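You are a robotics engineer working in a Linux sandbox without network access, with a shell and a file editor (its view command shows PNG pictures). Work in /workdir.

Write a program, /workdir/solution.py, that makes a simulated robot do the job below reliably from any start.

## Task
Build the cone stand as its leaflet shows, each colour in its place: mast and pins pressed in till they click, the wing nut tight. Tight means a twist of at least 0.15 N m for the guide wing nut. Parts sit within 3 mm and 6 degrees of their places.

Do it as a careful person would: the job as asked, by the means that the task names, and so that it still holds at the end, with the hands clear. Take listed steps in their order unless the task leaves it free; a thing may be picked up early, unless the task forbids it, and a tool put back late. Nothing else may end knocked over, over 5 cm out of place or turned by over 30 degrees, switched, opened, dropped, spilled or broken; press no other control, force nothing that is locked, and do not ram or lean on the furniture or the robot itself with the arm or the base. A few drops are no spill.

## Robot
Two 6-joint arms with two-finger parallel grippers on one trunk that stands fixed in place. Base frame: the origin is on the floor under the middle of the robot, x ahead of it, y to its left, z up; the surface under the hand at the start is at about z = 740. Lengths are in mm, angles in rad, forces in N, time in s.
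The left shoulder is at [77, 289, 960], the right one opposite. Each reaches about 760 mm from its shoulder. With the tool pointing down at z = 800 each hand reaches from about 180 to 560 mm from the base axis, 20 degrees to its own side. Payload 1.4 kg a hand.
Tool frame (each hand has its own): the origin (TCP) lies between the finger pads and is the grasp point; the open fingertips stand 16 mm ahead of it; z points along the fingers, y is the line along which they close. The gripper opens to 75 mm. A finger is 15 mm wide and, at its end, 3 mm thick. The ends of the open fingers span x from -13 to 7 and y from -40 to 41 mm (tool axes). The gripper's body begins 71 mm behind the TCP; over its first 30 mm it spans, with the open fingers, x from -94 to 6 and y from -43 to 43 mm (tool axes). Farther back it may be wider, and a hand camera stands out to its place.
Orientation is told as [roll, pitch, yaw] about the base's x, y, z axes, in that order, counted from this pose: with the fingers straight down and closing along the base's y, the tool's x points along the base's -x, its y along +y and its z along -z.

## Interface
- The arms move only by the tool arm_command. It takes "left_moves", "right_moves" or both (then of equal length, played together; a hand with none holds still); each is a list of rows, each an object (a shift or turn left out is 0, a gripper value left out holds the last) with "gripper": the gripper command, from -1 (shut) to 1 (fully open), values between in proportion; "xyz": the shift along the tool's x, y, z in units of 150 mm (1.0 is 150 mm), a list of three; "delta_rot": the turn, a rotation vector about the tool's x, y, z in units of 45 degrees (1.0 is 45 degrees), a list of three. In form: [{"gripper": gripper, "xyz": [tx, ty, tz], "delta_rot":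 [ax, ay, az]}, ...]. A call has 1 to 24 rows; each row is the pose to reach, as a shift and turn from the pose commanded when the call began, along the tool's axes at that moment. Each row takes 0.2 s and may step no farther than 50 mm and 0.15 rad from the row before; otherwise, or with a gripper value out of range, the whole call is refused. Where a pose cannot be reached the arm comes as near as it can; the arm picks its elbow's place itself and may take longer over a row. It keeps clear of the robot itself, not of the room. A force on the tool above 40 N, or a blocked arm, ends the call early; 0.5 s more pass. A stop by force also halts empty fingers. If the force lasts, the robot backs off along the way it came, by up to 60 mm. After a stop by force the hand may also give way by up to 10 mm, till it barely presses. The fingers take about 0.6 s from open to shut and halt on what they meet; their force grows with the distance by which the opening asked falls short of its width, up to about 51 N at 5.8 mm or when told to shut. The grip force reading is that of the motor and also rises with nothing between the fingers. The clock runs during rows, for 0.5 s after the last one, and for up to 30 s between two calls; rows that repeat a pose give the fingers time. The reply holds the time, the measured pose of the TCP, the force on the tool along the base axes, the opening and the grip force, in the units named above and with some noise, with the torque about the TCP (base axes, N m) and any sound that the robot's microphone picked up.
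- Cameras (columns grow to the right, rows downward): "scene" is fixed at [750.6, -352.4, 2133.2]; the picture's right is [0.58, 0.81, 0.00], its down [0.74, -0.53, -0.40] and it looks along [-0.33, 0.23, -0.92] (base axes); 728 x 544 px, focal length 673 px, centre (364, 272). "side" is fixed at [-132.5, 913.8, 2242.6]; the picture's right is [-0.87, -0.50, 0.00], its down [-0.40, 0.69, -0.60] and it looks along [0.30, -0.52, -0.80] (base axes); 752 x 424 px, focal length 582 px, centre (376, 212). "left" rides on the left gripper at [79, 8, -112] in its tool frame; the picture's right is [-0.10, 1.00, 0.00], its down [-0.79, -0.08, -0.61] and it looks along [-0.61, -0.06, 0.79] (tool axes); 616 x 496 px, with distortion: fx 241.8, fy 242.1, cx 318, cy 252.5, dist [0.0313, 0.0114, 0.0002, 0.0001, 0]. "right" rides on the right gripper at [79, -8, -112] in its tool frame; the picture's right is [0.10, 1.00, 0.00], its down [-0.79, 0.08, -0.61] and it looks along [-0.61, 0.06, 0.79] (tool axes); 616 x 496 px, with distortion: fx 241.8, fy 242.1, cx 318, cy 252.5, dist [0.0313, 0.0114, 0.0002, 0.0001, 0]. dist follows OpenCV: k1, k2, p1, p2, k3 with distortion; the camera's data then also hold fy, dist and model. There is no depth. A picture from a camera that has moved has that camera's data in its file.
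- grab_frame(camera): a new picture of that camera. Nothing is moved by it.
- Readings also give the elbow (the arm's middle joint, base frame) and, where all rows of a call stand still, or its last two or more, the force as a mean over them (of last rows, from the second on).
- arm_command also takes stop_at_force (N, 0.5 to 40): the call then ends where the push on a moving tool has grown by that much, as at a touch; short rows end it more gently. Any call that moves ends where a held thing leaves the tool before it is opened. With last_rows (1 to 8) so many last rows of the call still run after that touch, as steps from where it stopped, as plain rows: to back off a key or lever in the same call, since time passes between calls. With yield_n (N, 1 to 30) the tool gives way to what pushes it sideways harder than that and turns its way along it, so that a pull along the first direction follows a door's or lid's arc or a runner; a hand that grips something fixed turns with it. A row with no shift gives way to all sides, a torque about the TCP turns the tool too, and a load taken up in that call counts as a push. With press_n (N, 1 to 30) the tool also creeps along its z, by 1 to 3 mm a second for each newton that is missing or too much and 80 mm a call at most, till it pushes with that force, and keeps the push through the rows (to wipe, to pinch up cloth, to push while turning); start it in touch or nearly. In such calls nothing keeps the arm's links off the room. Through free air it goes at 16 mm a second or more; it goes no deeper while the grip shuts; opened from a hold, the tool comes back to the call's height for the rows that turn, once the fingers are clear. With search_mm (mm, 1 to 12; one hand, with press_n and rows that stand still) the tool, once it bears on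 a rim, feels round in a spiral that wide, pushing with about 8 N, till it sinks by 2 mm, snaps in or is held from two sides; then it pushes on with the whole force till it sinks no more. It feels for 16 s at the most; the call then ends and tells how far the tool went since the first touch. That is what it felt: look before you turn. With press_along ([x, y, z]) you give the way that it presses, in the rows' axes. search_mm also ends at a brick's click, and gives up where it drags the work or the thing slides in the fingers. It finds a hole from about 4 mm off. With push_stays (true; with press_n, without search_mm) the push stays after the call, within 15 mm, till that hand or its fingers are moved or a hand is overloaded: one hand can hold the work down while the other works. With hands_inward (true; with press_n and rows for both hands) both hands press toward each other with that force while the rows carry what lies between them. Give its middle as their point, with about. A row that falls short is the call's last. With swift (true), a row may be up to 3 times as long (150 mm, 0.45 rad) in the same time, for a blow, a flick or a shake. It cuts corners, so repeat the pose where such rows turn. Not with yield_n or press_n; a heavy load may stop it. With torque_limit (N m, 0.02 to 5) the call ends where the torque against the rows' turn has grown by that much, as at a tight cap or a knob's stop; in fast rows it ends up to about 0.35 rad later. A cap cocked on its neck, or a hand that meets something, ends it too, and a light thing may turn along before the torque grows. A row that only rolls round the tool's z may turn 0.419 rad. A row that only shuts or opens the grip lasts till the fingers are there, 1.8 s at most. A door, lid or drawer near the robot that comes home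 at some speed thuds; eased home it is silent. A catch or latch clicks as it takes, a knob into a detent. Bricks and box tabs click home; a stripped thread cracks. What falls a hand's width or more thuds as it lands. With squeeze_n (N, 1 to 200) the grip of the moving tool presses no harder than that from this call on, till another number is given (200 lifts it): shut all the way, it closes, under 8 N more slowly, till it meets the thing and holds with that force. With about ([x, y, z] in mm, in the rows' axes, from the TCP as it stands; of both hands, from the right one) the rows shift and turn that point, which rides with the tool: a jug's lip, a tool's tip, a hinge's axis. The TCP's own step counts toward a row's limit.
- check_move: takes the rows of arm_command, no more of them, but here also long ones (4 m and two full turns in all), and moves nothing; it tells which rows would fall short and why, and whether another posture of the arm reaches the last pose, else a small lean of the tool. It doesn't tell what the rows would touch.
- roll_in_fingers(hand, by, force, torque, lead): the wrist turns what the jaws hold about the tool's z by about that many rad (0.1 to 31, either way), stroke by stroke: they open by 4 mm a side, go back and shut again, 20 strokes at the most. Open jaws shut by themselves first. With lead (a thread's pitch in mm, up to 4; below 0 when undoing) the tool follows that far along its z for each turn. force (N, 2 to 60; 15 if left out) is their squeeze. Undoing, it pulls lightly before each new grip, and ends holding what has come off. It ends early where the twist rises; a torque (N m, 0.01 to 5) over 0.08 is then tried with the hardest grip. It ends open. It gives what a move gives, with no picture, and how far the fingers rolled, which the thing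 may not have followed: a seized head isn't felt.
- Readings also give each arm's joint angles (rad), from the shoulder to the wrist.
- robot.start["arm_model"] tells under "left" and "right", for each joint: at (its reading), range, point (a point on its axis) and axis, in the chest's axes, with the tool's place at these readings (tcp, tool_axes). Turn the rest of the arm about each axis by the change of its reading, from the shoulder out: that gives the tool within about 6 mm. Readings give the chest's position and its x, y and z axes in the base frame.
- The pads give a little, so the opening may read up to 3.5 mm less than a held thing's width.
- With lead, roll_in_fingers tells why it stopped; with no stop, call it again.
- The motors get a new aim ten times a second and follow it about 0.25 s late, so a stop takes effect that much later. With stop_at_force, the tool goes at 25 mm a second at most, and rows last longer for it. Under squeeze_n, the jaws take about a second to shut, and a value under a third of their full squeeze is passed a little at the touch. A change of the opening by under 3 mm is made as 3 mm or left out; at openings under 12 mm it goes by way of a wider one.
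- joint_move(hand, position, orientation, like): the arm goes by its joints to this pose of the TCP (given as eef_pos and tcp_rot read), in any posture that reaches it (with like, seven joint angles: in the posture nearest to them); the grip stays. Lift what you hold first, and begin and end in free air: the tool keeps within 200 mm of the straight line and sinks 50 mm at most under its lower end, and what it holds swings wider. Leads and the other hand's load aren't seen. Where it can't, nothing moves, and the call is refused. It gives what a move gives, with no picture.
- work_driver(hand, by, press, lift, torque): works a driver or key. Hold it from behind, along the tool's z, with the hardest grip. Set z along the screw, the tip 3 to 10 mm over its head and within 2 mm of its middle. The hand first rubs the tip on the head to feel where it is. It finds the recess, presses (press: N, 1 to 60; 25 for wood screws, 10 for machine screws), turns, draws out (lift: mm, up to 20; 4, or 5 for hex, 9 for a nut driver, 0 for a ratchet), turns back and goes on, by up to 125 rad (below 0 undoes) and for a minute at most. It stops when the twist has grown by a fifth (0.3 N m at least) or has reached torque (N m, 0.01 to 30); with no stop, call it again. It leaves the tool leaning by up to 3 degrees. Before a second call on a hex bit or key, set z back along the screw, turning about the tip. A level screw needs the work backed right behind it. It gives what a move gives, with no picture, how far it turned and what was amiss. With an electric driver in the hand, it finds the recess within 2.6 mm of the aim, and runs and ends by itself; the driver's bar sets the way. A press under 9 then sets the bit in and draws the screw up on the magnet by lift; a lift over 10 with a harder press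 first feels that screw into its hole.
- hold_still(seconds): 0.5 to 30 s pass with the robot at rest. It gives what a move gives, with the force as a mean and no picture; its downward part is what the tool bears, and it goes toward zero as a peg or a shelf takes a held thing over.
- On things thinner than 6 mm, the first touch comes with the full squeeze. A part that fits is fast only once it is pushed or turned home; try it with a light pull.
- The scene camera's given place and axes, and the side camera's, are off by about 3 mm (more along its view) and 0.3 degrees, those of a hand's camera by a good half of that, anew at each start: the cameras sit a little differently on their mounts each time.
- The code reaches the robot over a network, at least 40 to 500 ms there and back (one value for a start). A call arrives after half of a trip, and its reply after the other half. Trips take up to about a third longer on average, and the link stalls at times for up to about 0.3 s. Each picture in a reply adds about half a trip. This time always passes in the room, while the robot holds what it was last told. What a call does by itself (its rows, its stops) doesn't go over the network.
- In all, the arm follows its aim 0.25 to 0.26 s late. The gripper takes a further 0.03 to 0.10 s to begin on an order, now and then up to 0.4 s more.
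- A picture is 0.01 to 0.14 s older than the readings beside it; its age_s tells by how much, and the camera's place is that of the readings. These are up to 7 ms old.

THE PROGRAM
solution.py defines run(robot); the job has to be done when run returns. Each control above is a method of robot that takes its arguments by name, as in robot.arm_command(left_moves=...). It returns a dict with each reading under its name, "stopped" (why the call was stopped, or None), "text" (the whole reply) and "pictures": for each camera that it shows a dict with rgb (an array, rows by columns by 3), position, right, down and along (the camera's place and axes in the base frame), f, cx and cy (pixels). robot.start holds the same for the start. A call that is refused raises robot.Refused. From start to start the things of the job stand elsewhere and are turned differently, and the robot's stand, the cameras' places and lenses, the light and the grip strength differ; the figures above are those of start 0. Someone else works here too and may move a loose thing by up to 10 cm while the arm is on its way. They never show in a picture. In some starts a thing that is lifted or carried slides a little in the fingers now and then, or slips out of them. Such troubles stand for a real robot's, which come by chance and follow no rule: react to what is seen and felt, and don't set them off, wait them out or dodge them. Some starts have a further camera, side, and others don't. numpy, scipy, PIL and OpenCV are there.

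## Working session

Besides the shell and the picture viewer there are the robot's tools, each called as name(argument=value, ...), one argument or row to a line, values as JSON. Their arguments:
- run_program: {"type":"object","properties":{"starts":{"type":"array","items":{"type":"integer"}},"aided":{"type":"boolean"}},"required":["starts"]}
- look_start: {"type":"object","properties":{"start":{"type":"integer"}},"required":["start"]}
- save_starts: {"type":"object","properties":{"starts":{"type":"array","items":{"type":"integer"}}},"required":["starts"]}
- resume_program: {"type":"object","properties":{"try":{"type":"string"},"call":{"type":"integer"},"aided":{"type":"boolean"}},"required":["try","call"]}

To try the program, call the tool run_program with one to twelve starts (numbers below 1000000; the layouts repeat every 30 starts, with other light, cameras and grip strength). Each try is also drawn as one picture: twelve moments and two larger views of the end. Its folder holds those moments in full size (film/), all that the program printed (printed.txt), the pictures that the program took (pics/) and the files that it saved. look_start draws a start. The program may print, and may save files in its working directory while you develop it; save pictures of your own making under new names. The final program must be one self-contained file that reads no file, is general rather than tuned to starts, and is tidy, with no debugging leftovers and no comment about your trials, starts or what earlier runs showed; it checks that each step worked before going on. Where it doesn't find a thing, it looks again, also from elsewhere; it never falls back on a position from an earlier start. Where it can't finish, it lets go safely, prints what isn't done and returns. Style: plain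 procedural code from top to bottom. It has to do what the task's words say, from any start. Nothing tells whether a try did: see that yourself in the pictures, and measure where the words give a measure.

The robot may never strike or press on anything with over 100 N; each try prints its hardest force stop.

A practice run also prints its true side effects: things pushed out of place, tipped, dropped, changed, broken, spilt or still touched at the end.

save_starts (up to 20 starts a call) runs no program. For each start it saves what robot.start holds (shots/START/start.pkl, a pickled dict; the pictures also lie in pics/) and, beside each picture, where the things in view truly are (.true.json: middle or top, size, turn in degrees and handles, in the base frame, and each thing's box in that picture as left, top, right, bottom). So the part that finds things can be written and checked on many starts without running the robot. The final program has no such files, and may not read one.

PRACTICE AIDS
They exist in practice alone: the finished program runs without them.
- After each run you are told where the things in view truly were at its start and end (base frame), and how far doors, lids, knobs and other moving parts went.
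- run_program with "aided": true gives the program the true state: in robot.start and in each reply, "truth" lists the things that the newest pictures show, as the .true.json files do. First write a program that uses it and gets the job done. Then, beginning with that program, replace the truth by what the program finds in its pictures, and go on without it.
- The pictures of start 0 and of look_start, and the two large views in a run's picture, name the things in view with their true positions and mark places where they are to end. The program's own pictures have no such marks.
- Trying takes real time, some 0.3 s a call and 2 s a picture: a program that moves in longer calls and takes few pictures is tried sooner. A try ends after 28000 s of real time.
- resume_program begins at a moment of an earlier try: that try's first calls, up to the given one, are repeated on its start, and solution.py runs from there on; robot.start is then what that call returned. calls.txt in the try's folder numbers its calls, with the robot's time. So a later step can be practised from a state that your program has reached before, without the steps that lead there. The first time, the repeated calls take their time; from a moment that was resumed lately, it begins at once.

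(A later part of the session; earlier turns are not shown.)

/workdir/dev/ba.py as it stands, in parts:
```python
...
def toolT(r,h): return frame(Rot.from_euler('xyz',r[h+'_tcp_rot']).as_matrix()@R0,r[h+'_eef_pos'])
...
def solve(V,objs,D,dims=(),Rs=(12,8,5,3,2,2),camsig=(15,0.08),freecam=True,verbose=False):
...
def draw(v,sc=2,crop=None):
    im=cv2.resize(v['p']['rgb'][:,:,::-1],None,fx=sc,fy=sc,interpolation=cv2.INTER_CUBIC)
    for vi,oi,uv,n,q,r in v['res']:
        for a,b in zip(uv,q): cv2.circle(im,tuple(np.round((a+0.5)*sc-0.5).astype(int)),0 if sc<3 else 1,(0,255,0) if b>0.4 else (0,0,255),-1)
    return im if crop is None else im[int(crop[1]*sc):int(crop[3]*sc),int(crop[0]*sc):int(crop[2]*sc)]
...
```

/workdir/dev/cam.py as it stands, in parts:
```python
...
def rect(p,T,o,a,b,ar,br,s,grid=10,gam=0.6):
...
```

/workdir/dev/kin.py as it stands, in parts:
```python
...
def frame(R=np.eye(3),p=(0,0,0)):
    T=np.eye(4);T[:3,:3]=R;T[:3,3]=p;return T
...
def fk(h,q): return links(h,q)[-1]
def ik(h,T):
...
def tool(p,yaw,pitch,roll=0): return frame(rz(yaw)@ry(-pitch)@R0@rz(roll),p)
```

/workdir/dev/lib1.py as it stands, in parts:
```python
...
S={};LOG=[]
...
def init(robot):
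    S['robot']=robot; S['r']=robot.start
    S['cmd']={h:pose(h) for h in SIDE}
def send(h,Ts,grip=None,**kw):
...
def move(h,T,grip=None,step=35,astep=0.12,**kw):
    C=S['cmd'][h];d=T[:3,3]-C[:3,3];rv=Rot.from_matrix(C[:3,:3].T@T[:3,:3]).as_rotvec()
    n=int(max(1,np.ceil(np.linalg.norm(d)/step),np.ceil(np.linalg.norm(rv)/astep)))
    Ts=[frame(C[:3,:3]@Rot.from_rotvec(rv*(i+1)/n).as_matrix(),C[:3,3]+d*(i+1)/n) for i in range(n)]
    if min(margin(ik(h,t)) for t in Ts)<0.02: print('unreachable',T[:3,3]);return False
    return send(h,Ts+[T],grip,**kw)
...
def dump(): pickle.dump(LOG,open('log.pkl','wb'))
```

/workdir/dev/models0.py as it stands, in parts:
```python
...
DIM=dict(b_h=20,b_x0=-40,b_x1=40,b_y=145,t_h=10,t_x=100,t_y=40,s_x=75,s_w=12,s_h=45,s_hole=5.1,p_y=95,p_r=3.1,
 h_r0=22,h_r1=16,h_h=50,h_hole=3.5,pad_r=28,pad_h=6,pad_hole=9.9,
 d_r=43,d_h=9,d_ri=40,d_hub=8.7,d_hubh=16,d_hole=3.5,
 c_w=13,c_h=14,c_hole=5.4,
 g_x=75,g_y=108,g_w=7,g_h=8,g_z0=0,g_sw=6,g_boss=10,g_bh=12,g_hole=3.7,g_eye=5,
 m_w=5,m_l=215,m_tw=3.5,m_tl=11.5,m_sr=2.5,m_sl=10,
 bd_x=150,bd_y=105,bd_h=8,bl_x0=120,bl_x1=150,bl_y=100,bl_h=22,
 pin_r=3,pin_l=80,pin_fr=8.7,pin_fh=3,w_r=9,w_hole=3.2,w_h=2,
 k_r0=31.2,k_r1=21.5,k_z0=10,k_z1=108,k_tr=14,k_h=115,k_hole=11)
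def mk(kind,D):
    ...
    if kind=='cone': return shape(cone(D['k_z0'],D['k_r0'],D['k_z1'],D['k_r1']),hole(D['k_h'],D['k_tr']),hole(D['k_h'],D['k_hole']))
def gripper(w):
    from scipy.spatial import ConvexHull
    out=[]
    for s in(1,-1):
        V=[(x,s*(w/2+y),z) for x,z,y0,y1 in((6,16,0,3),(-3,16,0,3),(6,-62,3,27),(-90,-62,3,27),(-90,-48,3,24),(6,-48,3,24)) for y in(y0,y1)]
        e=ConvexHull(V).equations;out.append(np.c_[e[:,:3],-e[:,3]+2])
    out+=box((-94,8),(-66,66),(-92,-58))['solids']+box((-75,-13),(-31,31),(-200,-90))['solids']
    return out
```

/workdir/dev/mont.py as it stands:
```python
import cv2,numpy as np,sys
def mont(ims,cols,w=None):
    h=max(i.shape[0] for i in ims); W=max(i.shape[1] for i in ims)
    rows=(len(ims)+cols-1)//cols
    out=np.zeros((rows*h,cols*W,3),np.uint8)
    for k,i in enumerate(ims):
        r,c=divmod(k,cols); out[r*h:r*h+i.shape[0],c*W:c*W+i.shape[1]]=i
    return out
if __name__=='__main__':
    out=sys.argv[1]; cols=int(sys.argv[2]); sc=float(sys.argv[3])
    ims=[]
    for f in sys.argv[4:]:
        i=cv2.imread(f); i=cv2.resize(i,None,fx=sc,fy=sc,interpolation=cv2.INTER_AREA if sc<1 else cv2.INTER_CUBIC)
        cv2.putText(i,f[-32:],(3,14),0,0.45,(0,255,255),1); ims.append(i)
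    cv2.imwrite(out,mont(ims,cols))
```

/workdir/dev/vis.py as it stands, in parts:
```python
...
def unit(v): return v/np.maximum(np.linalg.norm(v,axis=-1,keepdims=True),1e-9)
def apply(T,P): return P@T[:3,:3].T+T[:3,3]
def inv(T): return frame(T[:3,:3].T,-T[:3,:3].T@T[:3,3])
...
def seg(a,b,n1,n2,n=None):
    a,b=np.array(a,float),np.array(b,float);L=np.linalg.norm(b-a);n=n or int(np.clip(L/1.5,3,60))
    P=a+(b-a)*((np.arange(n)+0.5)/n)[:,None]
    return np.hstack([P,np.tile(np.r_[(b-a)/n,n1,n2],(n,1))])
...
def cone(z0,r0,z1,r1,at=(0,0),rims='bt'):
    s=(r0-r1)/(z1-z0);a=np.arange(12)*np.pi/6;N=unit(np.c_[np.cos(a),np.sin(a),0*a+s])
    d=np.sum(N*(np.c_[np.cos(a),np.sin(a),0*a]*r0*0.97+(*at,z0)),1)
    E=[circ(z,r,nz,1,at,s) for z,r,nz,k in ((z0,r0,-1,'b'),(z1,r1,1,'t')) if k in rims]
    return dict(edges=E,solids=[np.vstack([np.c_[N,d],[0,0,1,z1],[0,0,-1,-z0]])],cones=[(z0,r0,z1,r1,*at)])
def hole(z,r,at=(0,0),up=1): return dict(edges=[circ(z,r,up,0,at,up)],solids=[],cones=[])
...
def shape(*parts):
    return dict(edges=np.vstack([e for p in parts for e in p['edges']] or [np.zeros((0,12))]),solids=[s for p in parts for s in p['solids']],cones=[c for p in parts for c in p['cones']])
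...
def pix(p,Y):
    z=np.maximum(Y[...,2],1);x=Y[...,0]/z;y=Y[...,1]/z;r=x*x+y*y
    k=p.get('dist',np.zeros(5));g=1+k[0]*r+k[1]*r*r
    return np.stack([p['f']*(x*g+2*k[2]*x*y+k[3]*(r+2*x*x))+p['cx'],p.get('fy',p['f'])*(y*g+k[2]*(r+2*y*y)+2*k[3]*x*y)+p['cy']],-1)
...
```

View /workdir/dev/m1.png

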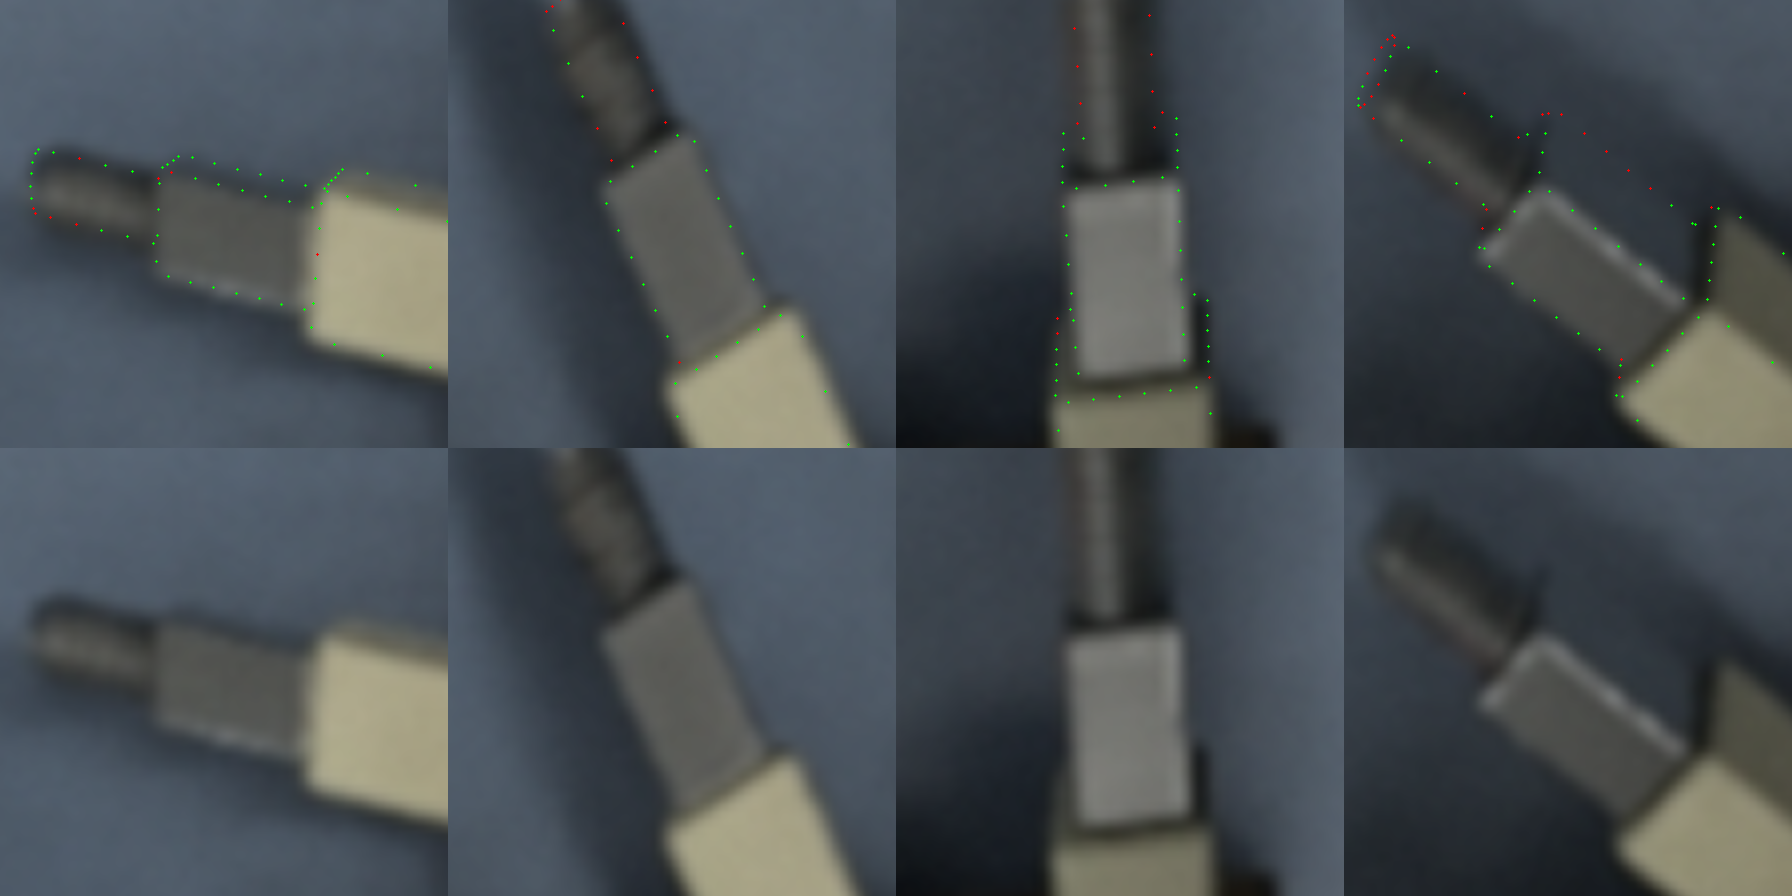

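View /workdir/dev/m2.png

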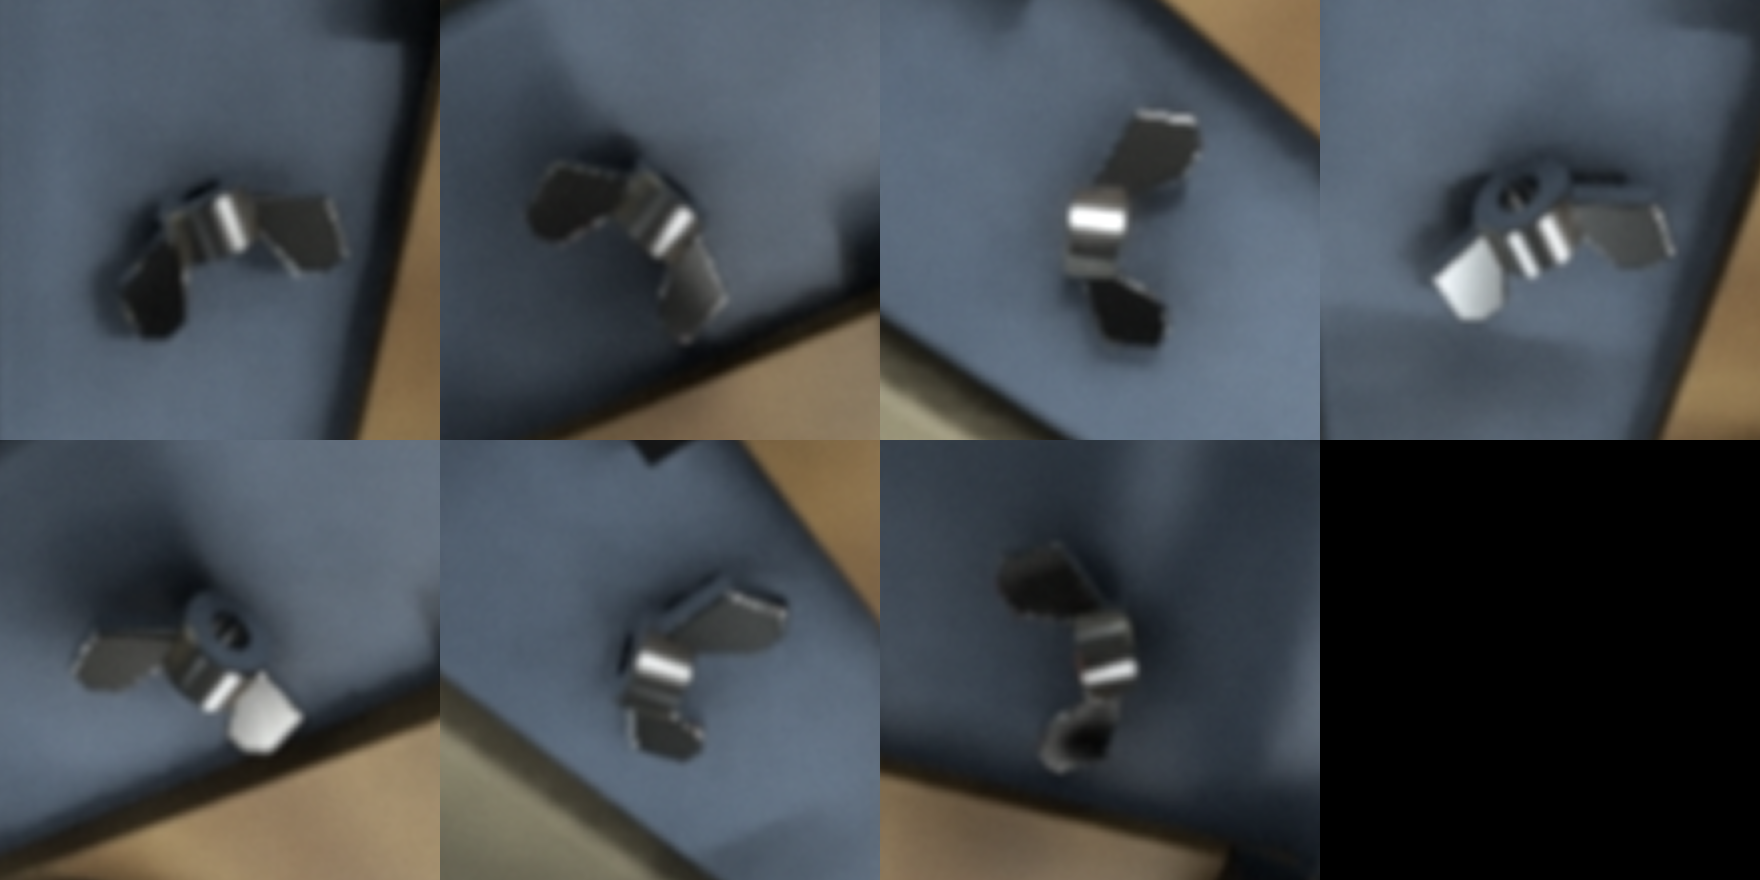

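```bash
cd /workdir/dev; export OMP_NUM_THREADS=1; cat > c7.py <<'E'
from ba import *
from mont import mont
from cam import rect
V,O=pickle.load(open('v21.pkl','rb'))
tag=lambda t:[v for v in V if v['e']['tag']==t]
ims=[]
for v in tag('nut')[:7]:
    ims.append(rect(v['p'],v['C'],np.array([340,-312,748.]),np.array([0,-1.,0]),np.array([-1.,0,0]),(-28,28),(-25,25),8,grid=5,gam=0.7))
cv2.imwrite('m1.png',mont(ims,4))
E
python3 c7.py
```

```text
(no output)
```

View /workdir/dev/m1.png

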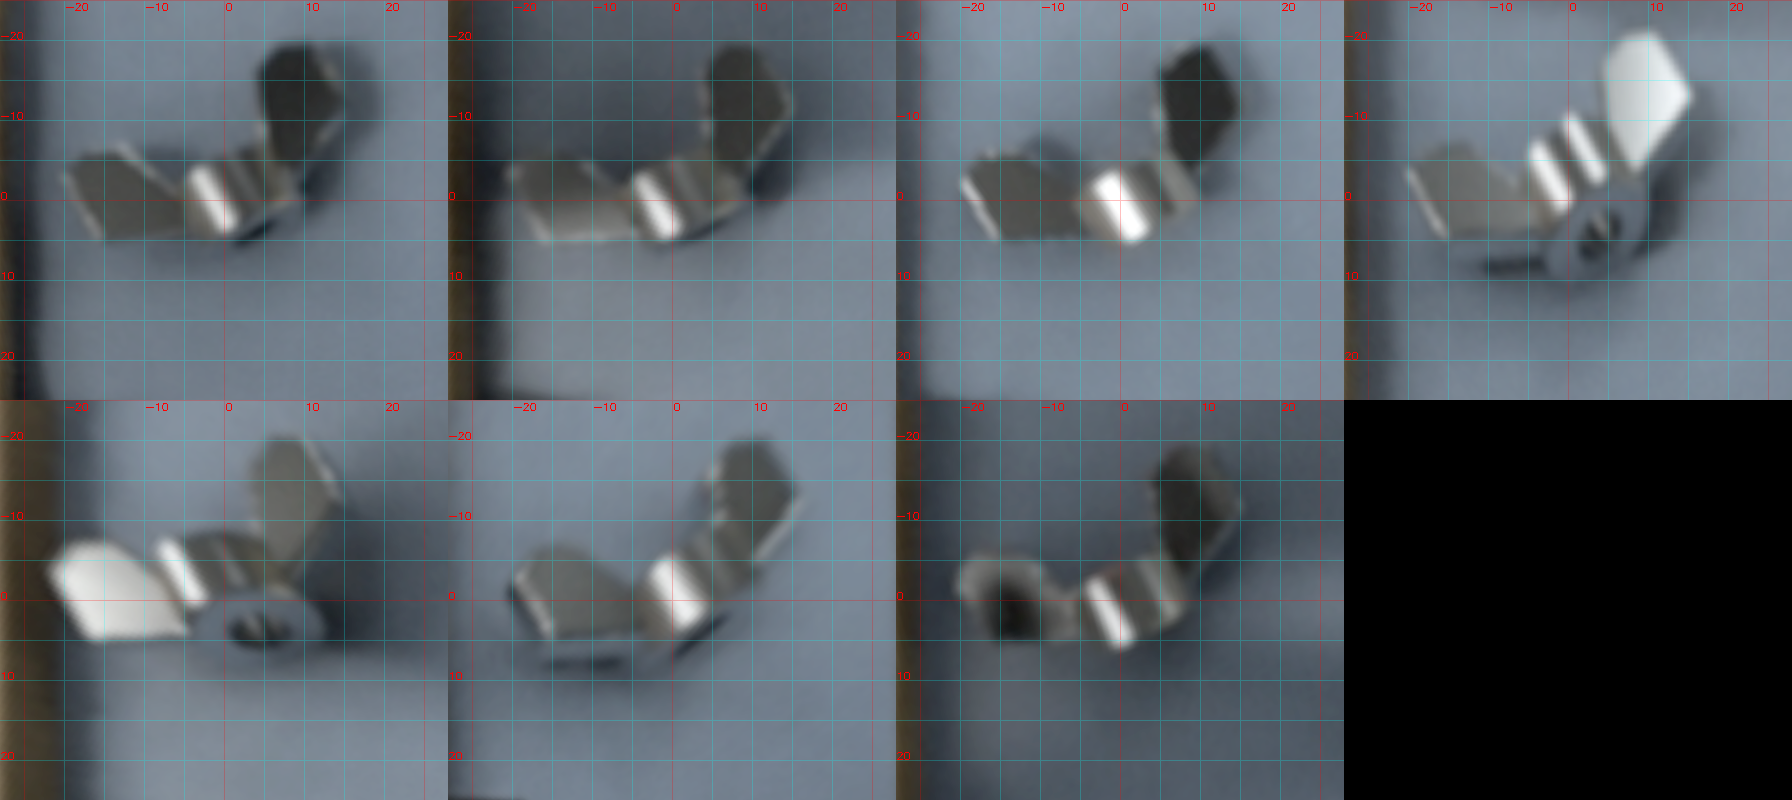

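```bash
cd /workdir/dev; export OMP_NUM_THREADS=1; cat >> vis.py <<'E'
def plate(V,t):
    """convex polygon V (x,z), anticlockwise, thickness 2t along y"""
    V=np.array(V,float);D=np.roll(V,-1,0)-V;N=unit(np.c_[D[:,1],0*D[:,0],-D[:,0]]);P=np.insert(V,1,0,1);Y=np.array([0,1.,0]);E=[]
    for i in range(len(V)):
        for s in(1,-1): E.append(seg(P[i]+s*t*Y,P[(i+1)%len(V)]+s*t*Y,N[i],s*Y,6))
        E.append(seg(P[i]-t*Y,P[i]+t*Y,N[i],N[i-1],3))
    return dict(edges=E,solids=[np.vstack([np.c_[N,np.sum(N*P,1)],[0,1,0,t],[0,-1,0,t]])],cones=[])
E
python3 - <<'E'
s=open('/workdir/dev/models0.py').read()
s=s.replace("pin_fh=3","pin_fh=8").replace("k_hole=11)","k_hole=11,n_r=6.6,n_r1=6.5,n_h=8,n_hole=2.7,n_t=1.5,n_z0=0.7,n_x1=18.3,n_z1=6.5,n_x2=18.2,n_z2=15.5,n_x3=13.6,n_z3=16.6,n_x4=9.5,n_z4=14,n_z5=5)")
s=s.replace("def gripper","""    if kind=='nut':
        V=np.array([(5.5,D['n_z0']),g('n_x1','n_z1'),g('n_x2','n_z2'),g('n_x3','n_z3'),g('n_x4','n_z4'),(5.5,D['n_z5'])])
        return shape(cone(0,D['n_r'],D['n_h'],D['n_r1']),hole(0,D['n_hole'],up=-1),hole(D['n_h'],D['n_hole']),plate(V,D['n_t']),plate((V*(-1,1))[::-1],D['n_t']))
def gripper""")
open('/workdir/dev/models0.py','w').write(s)
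E
cat > c7.py <<'E'
from ba import *
from mont import mont
from cam import rect
V,O=pickle.load(open('v21.pkl','rb'))
for v in V: v['img']=v['p']['rgb'].astype(np.float32)
tag=lambda t:[v for v in V if v['e']['tag']==t]
z=unit(np.array([.87,.5,0]));x=np.array([-z[1],z[0],0]);T=frame(np.c_[x,np.cross(z,x),z],(340-1.5,-312-3,747))
O.append(dict(kind='nut',T=T,T0=T.copy(),sig=[2,2,2,.1,.1,.1]))
D=dict(DIM)
dims=[k for k in D if k.startswith('n_')]
W=tag('nut')
solve(W,O,D,(),Rs=(4,3,2))
s=solve(W,O,D,dims,Rs=(3,2,2,2,2,2,2))
for d,x in zip(dims,s): print(d,round(D[d],2),round(x,2))
print(O[-1]['T'].round(3))
ims=[]
for v in W:
    c=pix(v['p'],apply(inv(v['C'])@O[-1]['T'],np.array([0,0,7.])))
    ims.append(draw(v,6,(c[0]-37,c[1]-37,c[0]+37,c[1]+37)))
cv2.imwrite('m1.png',mont(ims,4))
E
python3 c7.py
```

```text
n_r 7.14 0.08
n_r1 7.18 0.13
n_h 8.32 0.11
n_hole 3.23 0.1
n_t 2.29 0.08
n_z0 1.97 0.14
n_x1 17.21 0.09
n_z1 8.26 0.13
n_x2 17.03 0.1
n_z2 17.11 0.2
n_x3 13.95 0.3
n_z3 18.42 0.16
n_x4 9.89 0.16
n_z4 16.51 0.2
n_z5 3.55 0.51
[[-4.87000e-01  8.00000e-03  8.73000e-01  3.36364e+02]
 [ 8.73000e-01 -0.00000e+00  4.87000e-01 -3.15537e+02]
 [ 4.00000e-03  1.00000e+00 -7.00000e-03  7.47323e+02]
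 [ 0.00000e+00  0.00000e+00  0.00000e+00  1.00000e+00]]
```

View /workdir/dev/m1.png

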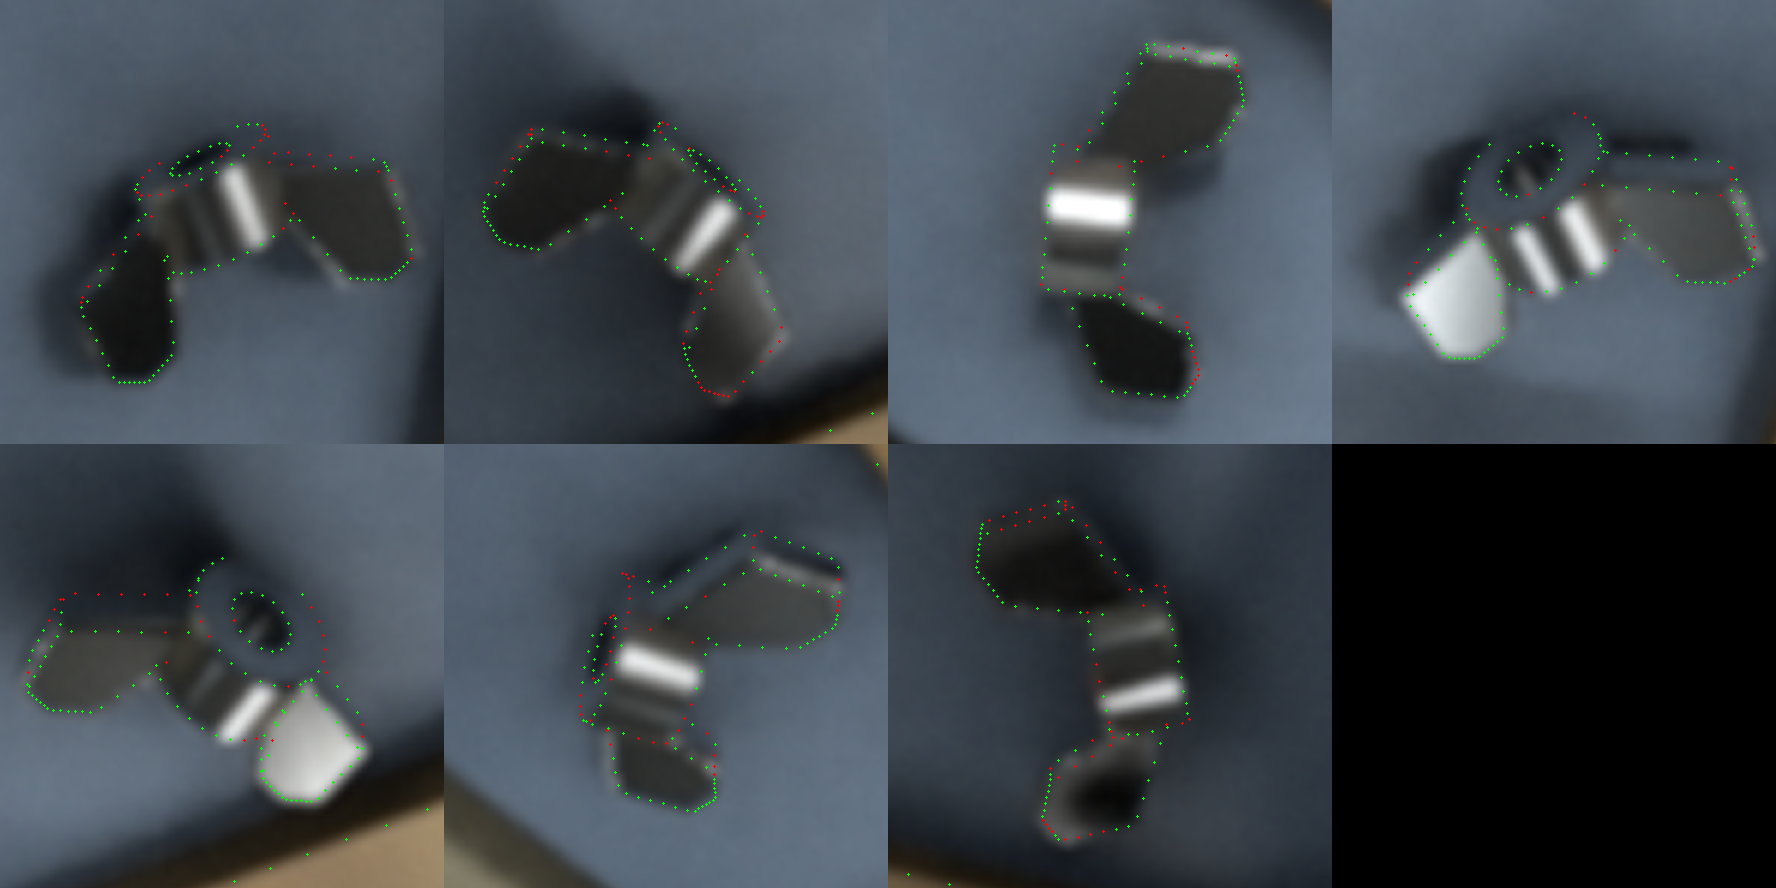

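```bash
cd /workdir
cat > dev/e3.py <<'E'
def run(robot):
    init(robot); D=np.radians; rng=np.random.default_rng(1); L=[]
    move('left',tool((330,250,980),0,D(10)))
    h='right'
    def go(qs,tag):
        send(h,[fk(h,q) for q in qs]); r=S['r']
        L.append(dict(tag=tag,qs=np.array(qs),r={k:v for k,v in r.items() if k!='pictures'}))
    for T in (tool((480,-100,900),D(25),D(35)),tool((300,-330,850),D(0),D(0))):
        move(h,T); q0=ik(h,T); go([q0,q0],'start')
        a=0
        for d in [.25]*6+[-.25]*14+[.25]*14:
            a+=d; go([q0+D(a)],'ramp')
        go([q0+D(a)]*5,'hold')
        q=q0+D(a)
        for i in range(20):
            q=q0+np.clip(q-q0+rng.normal(0,D(.9),6),-D(2.5),D(2.5)); go([q],'rand')
            if i%5==4: go([q]*3,'hold')
        for i in range(8):
            t=q0+rng.uniform(-1,1,6)*D(3.5); go([q+(t-q)*k/6 for k in range(1,7)],'slow'); q=t
    pickle.dump(L,open('log.pkl','wb')); print(S['r']['text']); print(S['r'].keys())
E
cat dev/kin.py dev/lib1.py dev/e3.py > solution.py
```

```text
(no output)
```

run_program(
  starts=[0,3,13],
)

```text
start 0: the program ran to its end; ended at 154 s after 139 calls; force stops 0; side effects: none; picture: runs/008_start0/film.png
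truly, at the start (base frame, mm): stand base middle [431.0, -78.0, 762.0], turned -87.0 degrees; cone dish middle [235.0, 117.0, 748.0], turned 106.0 degrees; felt pad middle [313.0, -329.0, 760.0], turned 175.0 degrees; cone holder middle [568.0, -363.0, 765.0], turned -36.0 degrees; topstitch cone middle [370.0, 242.0, 798.0], turned -61.0 degrees; cone dish middle [352.0, 139.0, 748.0], turned -178.0 degrees; felt pad middle [307.0, -401.0, 760.0], turned 175.0 degrees; cone holder middle [205.0, -298.0, 773.0], turned -157.0 degrees; topstitch cone middle [570.0, 265.0, 798.0], turned -121.0 degrees; cone dish middle [471.0, 130.0, 748.0], turned 180.0 degrees; felt pad middle [300.0, -472.0, 760.0], turned 175.0 degrees; cone holder middle [201.0, -472.0, 773.0], turned 108.0 degrees; topstitch cone middle [231.0, 228.0, 798.0], turned 128.0 degrees; mast collar middle [264.0, -235.0, 747.0], turned -93.0 degrees; thread guide middle [289.0, -95.0, 758.0], turned -90.0 degrees; brass washer middle [227.0, -393.0, 758.0], turned 175.0 degrees
truly, at the end (base frame, mm): stand base middle [431.0, -78.0, 762.0], turned -87.0 degrees; cone dish middle [235.0, 117.0, 748.0], turned 106.0 degrees; felt pad middle [313.0, -329.0, 760.0], turned 175.0 degrees; cone holder middle [568.0, -363.0, 765.0], turned -36.0 degrees; topstitch cone middle [370.0, 242.0, 798.0], turned -61.0 degrees; cone dish middle [352.0, 139.0, 748.0], turned -178.0 degrees; felt pad middle [307.0, -401.0, 760.0], turned 175.0 degrees; cone holder middle [205.0, -298.0, 773.0], turned -157.0 degrees; topstitch cone middle [570.0, 265.0, 798.0], turned -121.0 degrees; cone dish middle [471.0, 130.0, 748.0], turned 180.0 degrees; felt pad middle [300.0, -472.0, 760.0], turned 175.0 degrees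; cone holder middle [201.0, -472.0, 773.0], turned 108.0 degrees; topstitch cone middle [231.0, 228.0, 798.0], turned 128.0 degrees; mast collar middle [264.0, -235.0, 747.0], turned -93.0 degrees; thread guide middle [289.0, -95.0, 758.0], turned -90.0 degrees; brass washer middle [227.0, -393.0, 758.0], turned 175.0 degrees
t: 154.2
left_eef_pos: [331.7, 251.0, 979.3]
left_tcp_rot: [0.007, -0.166, 0.002]
left_ft_force: [4.2, -0.7, 1.3]
left_moment: [0.02, 0.04, 0.03]
left_width: 74.9
left_finger_force: 0.0
left_joint angles: [0.173, 0.03, 0.0, 1.784, 1.166, 1.606, 0.173]
left_elbow: [87.1, 295.1, 1223.9]
right_eef_pos: [287.7, -328.1, 852.2]
right_tcp_rot: [0.04, 0.015, -0.066]
right_ft_force: [3.6, -0.6, 0.6]
right_moment: [-0.05, 0.02, 0.04]
right_width: 74.9
right_finger_force: 0.0
right_joint angles: [-0.138, 0.155, 0.0, 2.194, 0.812, 1.531, -0.072]
right_elbow: [120.0, -307.9, 1221.1]
right joints allow a turn about the tool's z of: [2.269, -2.094]
chest position: [0.1, -0.2, 960.1]
chest axes: [[1.0, 0.0, 0.0], [0.0, 1.0, 0.0], [0.0, 0.0, 1.0]]
dict_keys(['stopped', 'text', 't', 'left_eef_pos', 'left_tcp_rot', 'left_ft_force', 'left_moment', 'left_width', 'left_finger_force', 'left_joint angles', 'left_elbow', 'right_eef_pos', 'right_tcp_rot', 'right_ft_force', 'right_moment', 'right_width', 'right_finger_force', 'right_joint angles', 'right_elbow', "right joints allow a turn about the tool's z of", 'chest position', 'chest axes', 'pictures'])

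start 3: the program ran to its end; ended at 167 s after 139 calls; force stops 0; side effects: none; picture: runs/008_start3/film.png
truly, at the start (base frame, mm): stand base middle [429.0, -93.0, 762.0], turned -93.0 degrees; cone dish middle [218.0, 126.0, 748.0], turned -180.0 degrees; felt pad middle [315.0, -313.0, 760.0], turned 180.0 degrees; cone holder middle [179.0, -462.0, 770.0], turned 10.0 degrees; topstitch cone middle [405.0, 239.0, 798.0], turned -74.0 degrees; cone dish middle [328.0, 125.0, 748.0], turned -168.0 degrees; felt pad middle [315.0, -385.0, 760.0], turned 180.0 degrees; cone holder middle [290.0, -237.0, 765.0], turned -116.0 degrees; topstitch cone middle [586.0, 243.0, 798.0], turned 143.0 degrees; cone dish middle [449.0, 134.0, 748.0], turned -172.0 degrees; felt pad middle [315.0, -457.0, 760.0], turned 180.0 degrees; cone holder middle [391.0, -481.0, 773.0], turned -79.0 degrees; topstitch cone middle [281.0, 239.0, 798.0], turned 165.0 degrees; mast collar middle [629.0, -419.0, 747.0], turned -117.0 degrees; thread guide middle [279.0, -81.0, 758.0], turned -91.0 degrees; brass washer middle [235.0, -385.0, 758.0], turned 180.0 degrees
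truly, at the end (base frame, mm): stand base middle [429.0, -93.0, 762.0], turned -93.0 degrees; cone dish middle [218.0, 126.0, 748.0], turned -180.0 degrees; felt pad middle [315.0, -313.0, 760.0], turned 180.0 degrees; cone holder middle [179.0, -462.0, 770.0], turned 10.0 degrees; topstitch cone middle [405.0, 239.0, 798.0], turned -74.0 degrees; cone dish middle [328.0, 125.0, 748.0], turned -168.0 degrees; felt pad middle [315.0, -385.0, 760.0], turned 180.0 degrees; cone holder middle [262.0, -224.0, 765.0], turned -117.0 degrees; topstitch cone middle [586.0, 243.0, 798.0], turned 143.0 degrees; cone dish middle [449.0, 134.0, 748.0], turned -172.0 degrees; felt pad middle [315.0, -457.0, 760.0], turned 180.0 degrees; cone holder middle [391.0, -481.0, 773.0], turned -79.0 degrees; topstitch cone middle [281.0, 239.0, 798.0], turned 165.0 degrees; mast collar middle [629.0, -419.0, 747.0], turned -117.0 degrees; thread guide middle [279.0, -81.0, 758.0], turned -91.0 degrees; brass washer middle [235.0, -385.0, 758.0], turned 180.0 degrees
t: 166.6
left_eef_pos: [327.7, 251.7, 980.4]
left_tcp_rot: [0.005, -0.168, 0.005]
left_ft_force: [2.2, -1.6, 1.8]
left_moment: [-0.01, 0.02, 0.04]
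left_width: 74.9
left_finger_force: 0.0
left_joint angles: [0.171, 0.012, 0.0, 1.794, 1.169, 1.606, 0.175]
left_elbow: [83.1, 296.1, 1224.1]
right_eef_pos: [285.8, -328.1, 851.8]
right_tcp_rot: [0.04, 0.024, -0.066]
right_ft_force: [1.4, -1.5, 0.7]
right_moment: [-0.06, -0.07, -0.02]
right_width: 74.9
right_finger_force: 0.0
right_joint angles: [-0.138, 0.159, 0.0, 2.192, 0.817, 1.532, -0.072]
right_elbow: [121.0, -308.0, 1221.1]
right joints allow a turn about the tool's z of: [2.269, -2.094]
chest position: [-0.3, 0.0, 960.1]
chest axes: [[1.0, 0.0, 0.0], [0.0, 1.0, 0.0], [0.0, 0.0, 1.0]]
dict_keys(['stopped', 'text', 't', 'left_eef_pos', 'left_tcp_rot', 'left_ft_force', 'left_moment', 'left_width', 'left_finger_force', 'left_joint angles', 'left_elbow', 'right_eef_pos', 'right_tcp_rot', 'right_ft_force', 'right_moment', 'right_width', 'right_finger_force', 'right_joint angles', 'right_elbow', "right joints allow a turn about the tool's z of", 'chest position', 'chest axes', 'pictures'])

start 13: the program ran to its end; ended at 143 s after 139 calls; force stops 0; side effects: none; picture: runs/008_start13/film.png
truly, at the start (base frame, mm): stand base middle [532.0, -41.0, 762.0], turned -88.0 degrees; cone dish middle [332.0, 140.0, 748.0], turned -81.0 degrees; felt pad middle [415.0, -263.0, 760.0], turned 180.0 degrees; cone holder middle [491.0, -489.0, 765.0], turned -155.0 degrees; topstitch cone middle [641.0, 302.0, 798.0], turned 167.0 degrees; cone dish middle [457.0, 170.0, 748.0], turned -180.0 degrees; felt pad middle [415.0, -335.0, 760.0], turned 180.0 degrees; cone holder middle [730.0, -344.0, 765.0], turned -61.0 degrees; topstitch cone middle [493.0, 285.0, 798.0], turned -169.0 degrees; cone dish middle [577.0, 174.0, 748.0],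 turned 177.0 degrees; felt pad middle [415.0, -407.0, 760.0], turned 180.0 degrees; cone holder middle [310.0, -471.0, 765.0], turned 9.0 degrees; topstitch cone middle [330.0, 277.0, 798.0], turned 106.0 degrees; mast collar middle [271.0, -358.0, 747.0], turned -36.0 degrees; thread guide middle [391.0, -49.0, 758.0], turned -89.0 degrees; brass washer middle [335.0, -335.0, 758.0], turned 180.0 degrees
truly, at the end (base frame, mm): stand base middle [532.0, -41.0, 762.0], turned -88.0 degrees; cone dish middle [332.0, 140.0, 748.0], turned -81.0 degrees; felt pad middle [415.0, -263.0, 760.0], turned 180.0 degrees; cone holder middle [491.0, -489.0, 765.0], turned -155.0 degrees; topstitch cone middle [641.0, 302.0, 798.0], turned 167.0 degrees; cone dish middle [457.0, 170.0, 748.0], turned -180.0 degrees; felt pad middle [415.0, -335.0, 760.0], turned 180.0 degrees; cone holder middle [730.0, -344.0, 765.0], turned -61.0 degrees; topstitch cone middle [493.0, 285.0, 798.0], turned -169.0 degrees; cone dish middle [577.0, 174.0, 748.0], turned 177.0 degrees; felt pad middle [415.0, -407.0, 760.0], turned 180.0 degrees; cone holder middle [310.0, -471.0, 765.0], turned 9.0 degrees; topstitch cone middle [330.0, 277.0, 798.0], turned 106.0 degrees; mast collar middle [271.0, -358.0, 747.0], turned -36.0 degrees; thread guide middle [391.0, -49.0, 758.0], turned -89.0 degrees; brass washer middle [335.0, -335.0, 758.0], turned 180.0 degrees
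t: 143.1
left_eef_pos: [331.6, 247.4, 981.8]
left_tcp_rot: [-0.003, -0.162, 0.0]
left_ft_force: [3.2, -1.5, 1.3]
left_moment: [-0.03, 0.03, 0.03]
left_width: 75.0
left_finger_force: 0.2
left_joint angles: [0.178, 0.033, 0.0, 1.77, 1.178, 1.595, 0.176]
left_elbow: [88.0, 295.0, 1223.9]
right_eef_pos: [284.3, -328.3, 852.8]
right_tcp_rot: [0.036, 0.019, -0.068]
right_ft_force: [-0.8, -1.0, 1.2]
right_moment: [-0.04, -0.02, 0.07]
right_width: 75.0
right_finger_force: 0.0
right_joint angles: [-0.138, 0.148, 0.0, 2.201, 0.815, 1.536, -0.072]
right_elbow: [118.1, -308.0, 1220.9]
right joints allow a turn about the tool's z of: [2.269, -2.094]
chest position: [-0.1, 0.0, 959.9]
chest axes: [[1.0, 0.0, 0.0], [0.0, 1.0, 0.0], [0.0, 0.0, 1.0]]
dict_keys(['stopped', 'text', 't', 'left_eef_pos', 'left_tcp_rot', 'left_ft_force', 'left_moment', 'left_width', 'left_finger_force', 'left_joint angles', 'left_elbow', 'right_eef_pos', 'right_tcp_rot', 'right_ft_force', 'right_moment', 'right_width', 'right_finger_force', 'right_joint angles', 'right_elbow', "right joints allow a turn about the tool's z of", 'chest position', 'chest axes', 'pictures'])
```

```bash
cd /workdir/dev; export OMP_NUM_THREADS=1; cat > plot.py <<'E'
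import numpy as np,cv2
COL=[(200,0,0),(0,0,220),(0,150,0),(200,0,200),(0,150,200),(100,100,100)]
def plot(series,w=600,h=300,title='',line=True):
    im=np.full((h,w,3),255,np.uint8);X=np.concatenate([s[0] for s in series]);Y=np.concatenate([s[1] for s in series])
    x0,x1,y0,y1=X.min(),X.max()+1e-9,Y.min(),Y.max()+1e-9
    f=lambda x,y:(int(40+(x-x0)/(x1-x0)*(w-50)),int(h-20-(y-y0)/(y1-y0)*(h-40)))
    def ticks(a,b):
        s=10**np.floor(np.log10((b-a)/4));s*=[1,2,5,10][np.searchsorted([1.5,3.5,7.5],(b-a)/5/s)];return np.arange(np.ceil(a/s),np.floor(b/s)+1)*s
    for t in ticks(y0,y1): cv2.line(im,f(x0,t),f(x1,t),(225,)*3 if abs(t)>1e-9 else (150,)*3);cv2.putText(im,'%.3g'%t,(0,f(x0,t)[1]+4),0,.38,(0,0,0))
    for t in ticks(x0,x1): cv2.line(im,f(t,y0),f(t,y1),(225,)*3 if abs(t)>1e-9 else (150,)*3);cv2.putText(im,'%.4g'%t,(f(t,y0)[0]-8,h-5),0,.38,(0,0,0))
    for k,(x,y) in enumerate(series):
        P=[f(a,b) for a,b in zip(x,y)]
        for i,p in enumerate(P):
            cv2.circle(im,p,2,COL[k%6],-1)
            if i and line: cv2.line(im,P[i-1],p,COL[k%6],1,cv2.LINE_AA)
    cv2.putText(im,title,(45,13),0,.45,(0,0,0));return im
E
cat > c8.py <<'E'
from ba import *
from plot import plot
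from mont import mont
np.set_printoptions(precision=2,suppress=True,linewidth=170)
ims=[];DD={}
for s in (0,3,13):
    L=pickle.load(open(f'../runs/008_start{s}/log.pkl','rb'))
    C=np.degrees([e['qs'][-1] for e in L]);Q=np.degrees([ik('right',toolT(e['r'],'right')) for e in L]);DD[s]=(C,Q,[e['tag'] for e in L])
    print(np.diff([e['r']['t'] for e in L])[:8])
for a,b in((0,36),(68,104)):
  for j in range(6): ims.append(plot([(C[a:b,j]-C[a,j],Q[a:b,j]-C[a,j]) for C,Q,_ in DD.values()],300,330,f'J{j+1}'))
cv2.imwrite('m1.png',mont(ims,6))
ims=[]
for j in range(6):
  for s,(C,Q,tg) in DD.items():
    dq=np.diff(Q[:,j]);e=(C-Q)[1:,j];t=np.array(tg[1:])
    ims.append(plot([(np.clip(dq[t==k],-2,2),e[t==k]) for k in('ramp','rand','slow','hold')],600,260,f'J{j+1} s{s} lag vs dq',False))
cv2.imwrite('m2.png',mont(ims,3))
E
python3 c8.py
```

```text
[1.  0.9 0.9 0.9 0.9 0.9 0.9 0.9]
[1.  1.  1.  1.  1.1 0.9 1.  1. ]
[0.9 0.8 0.9 0.8 0.8 0.9 0.8 0.8]
```

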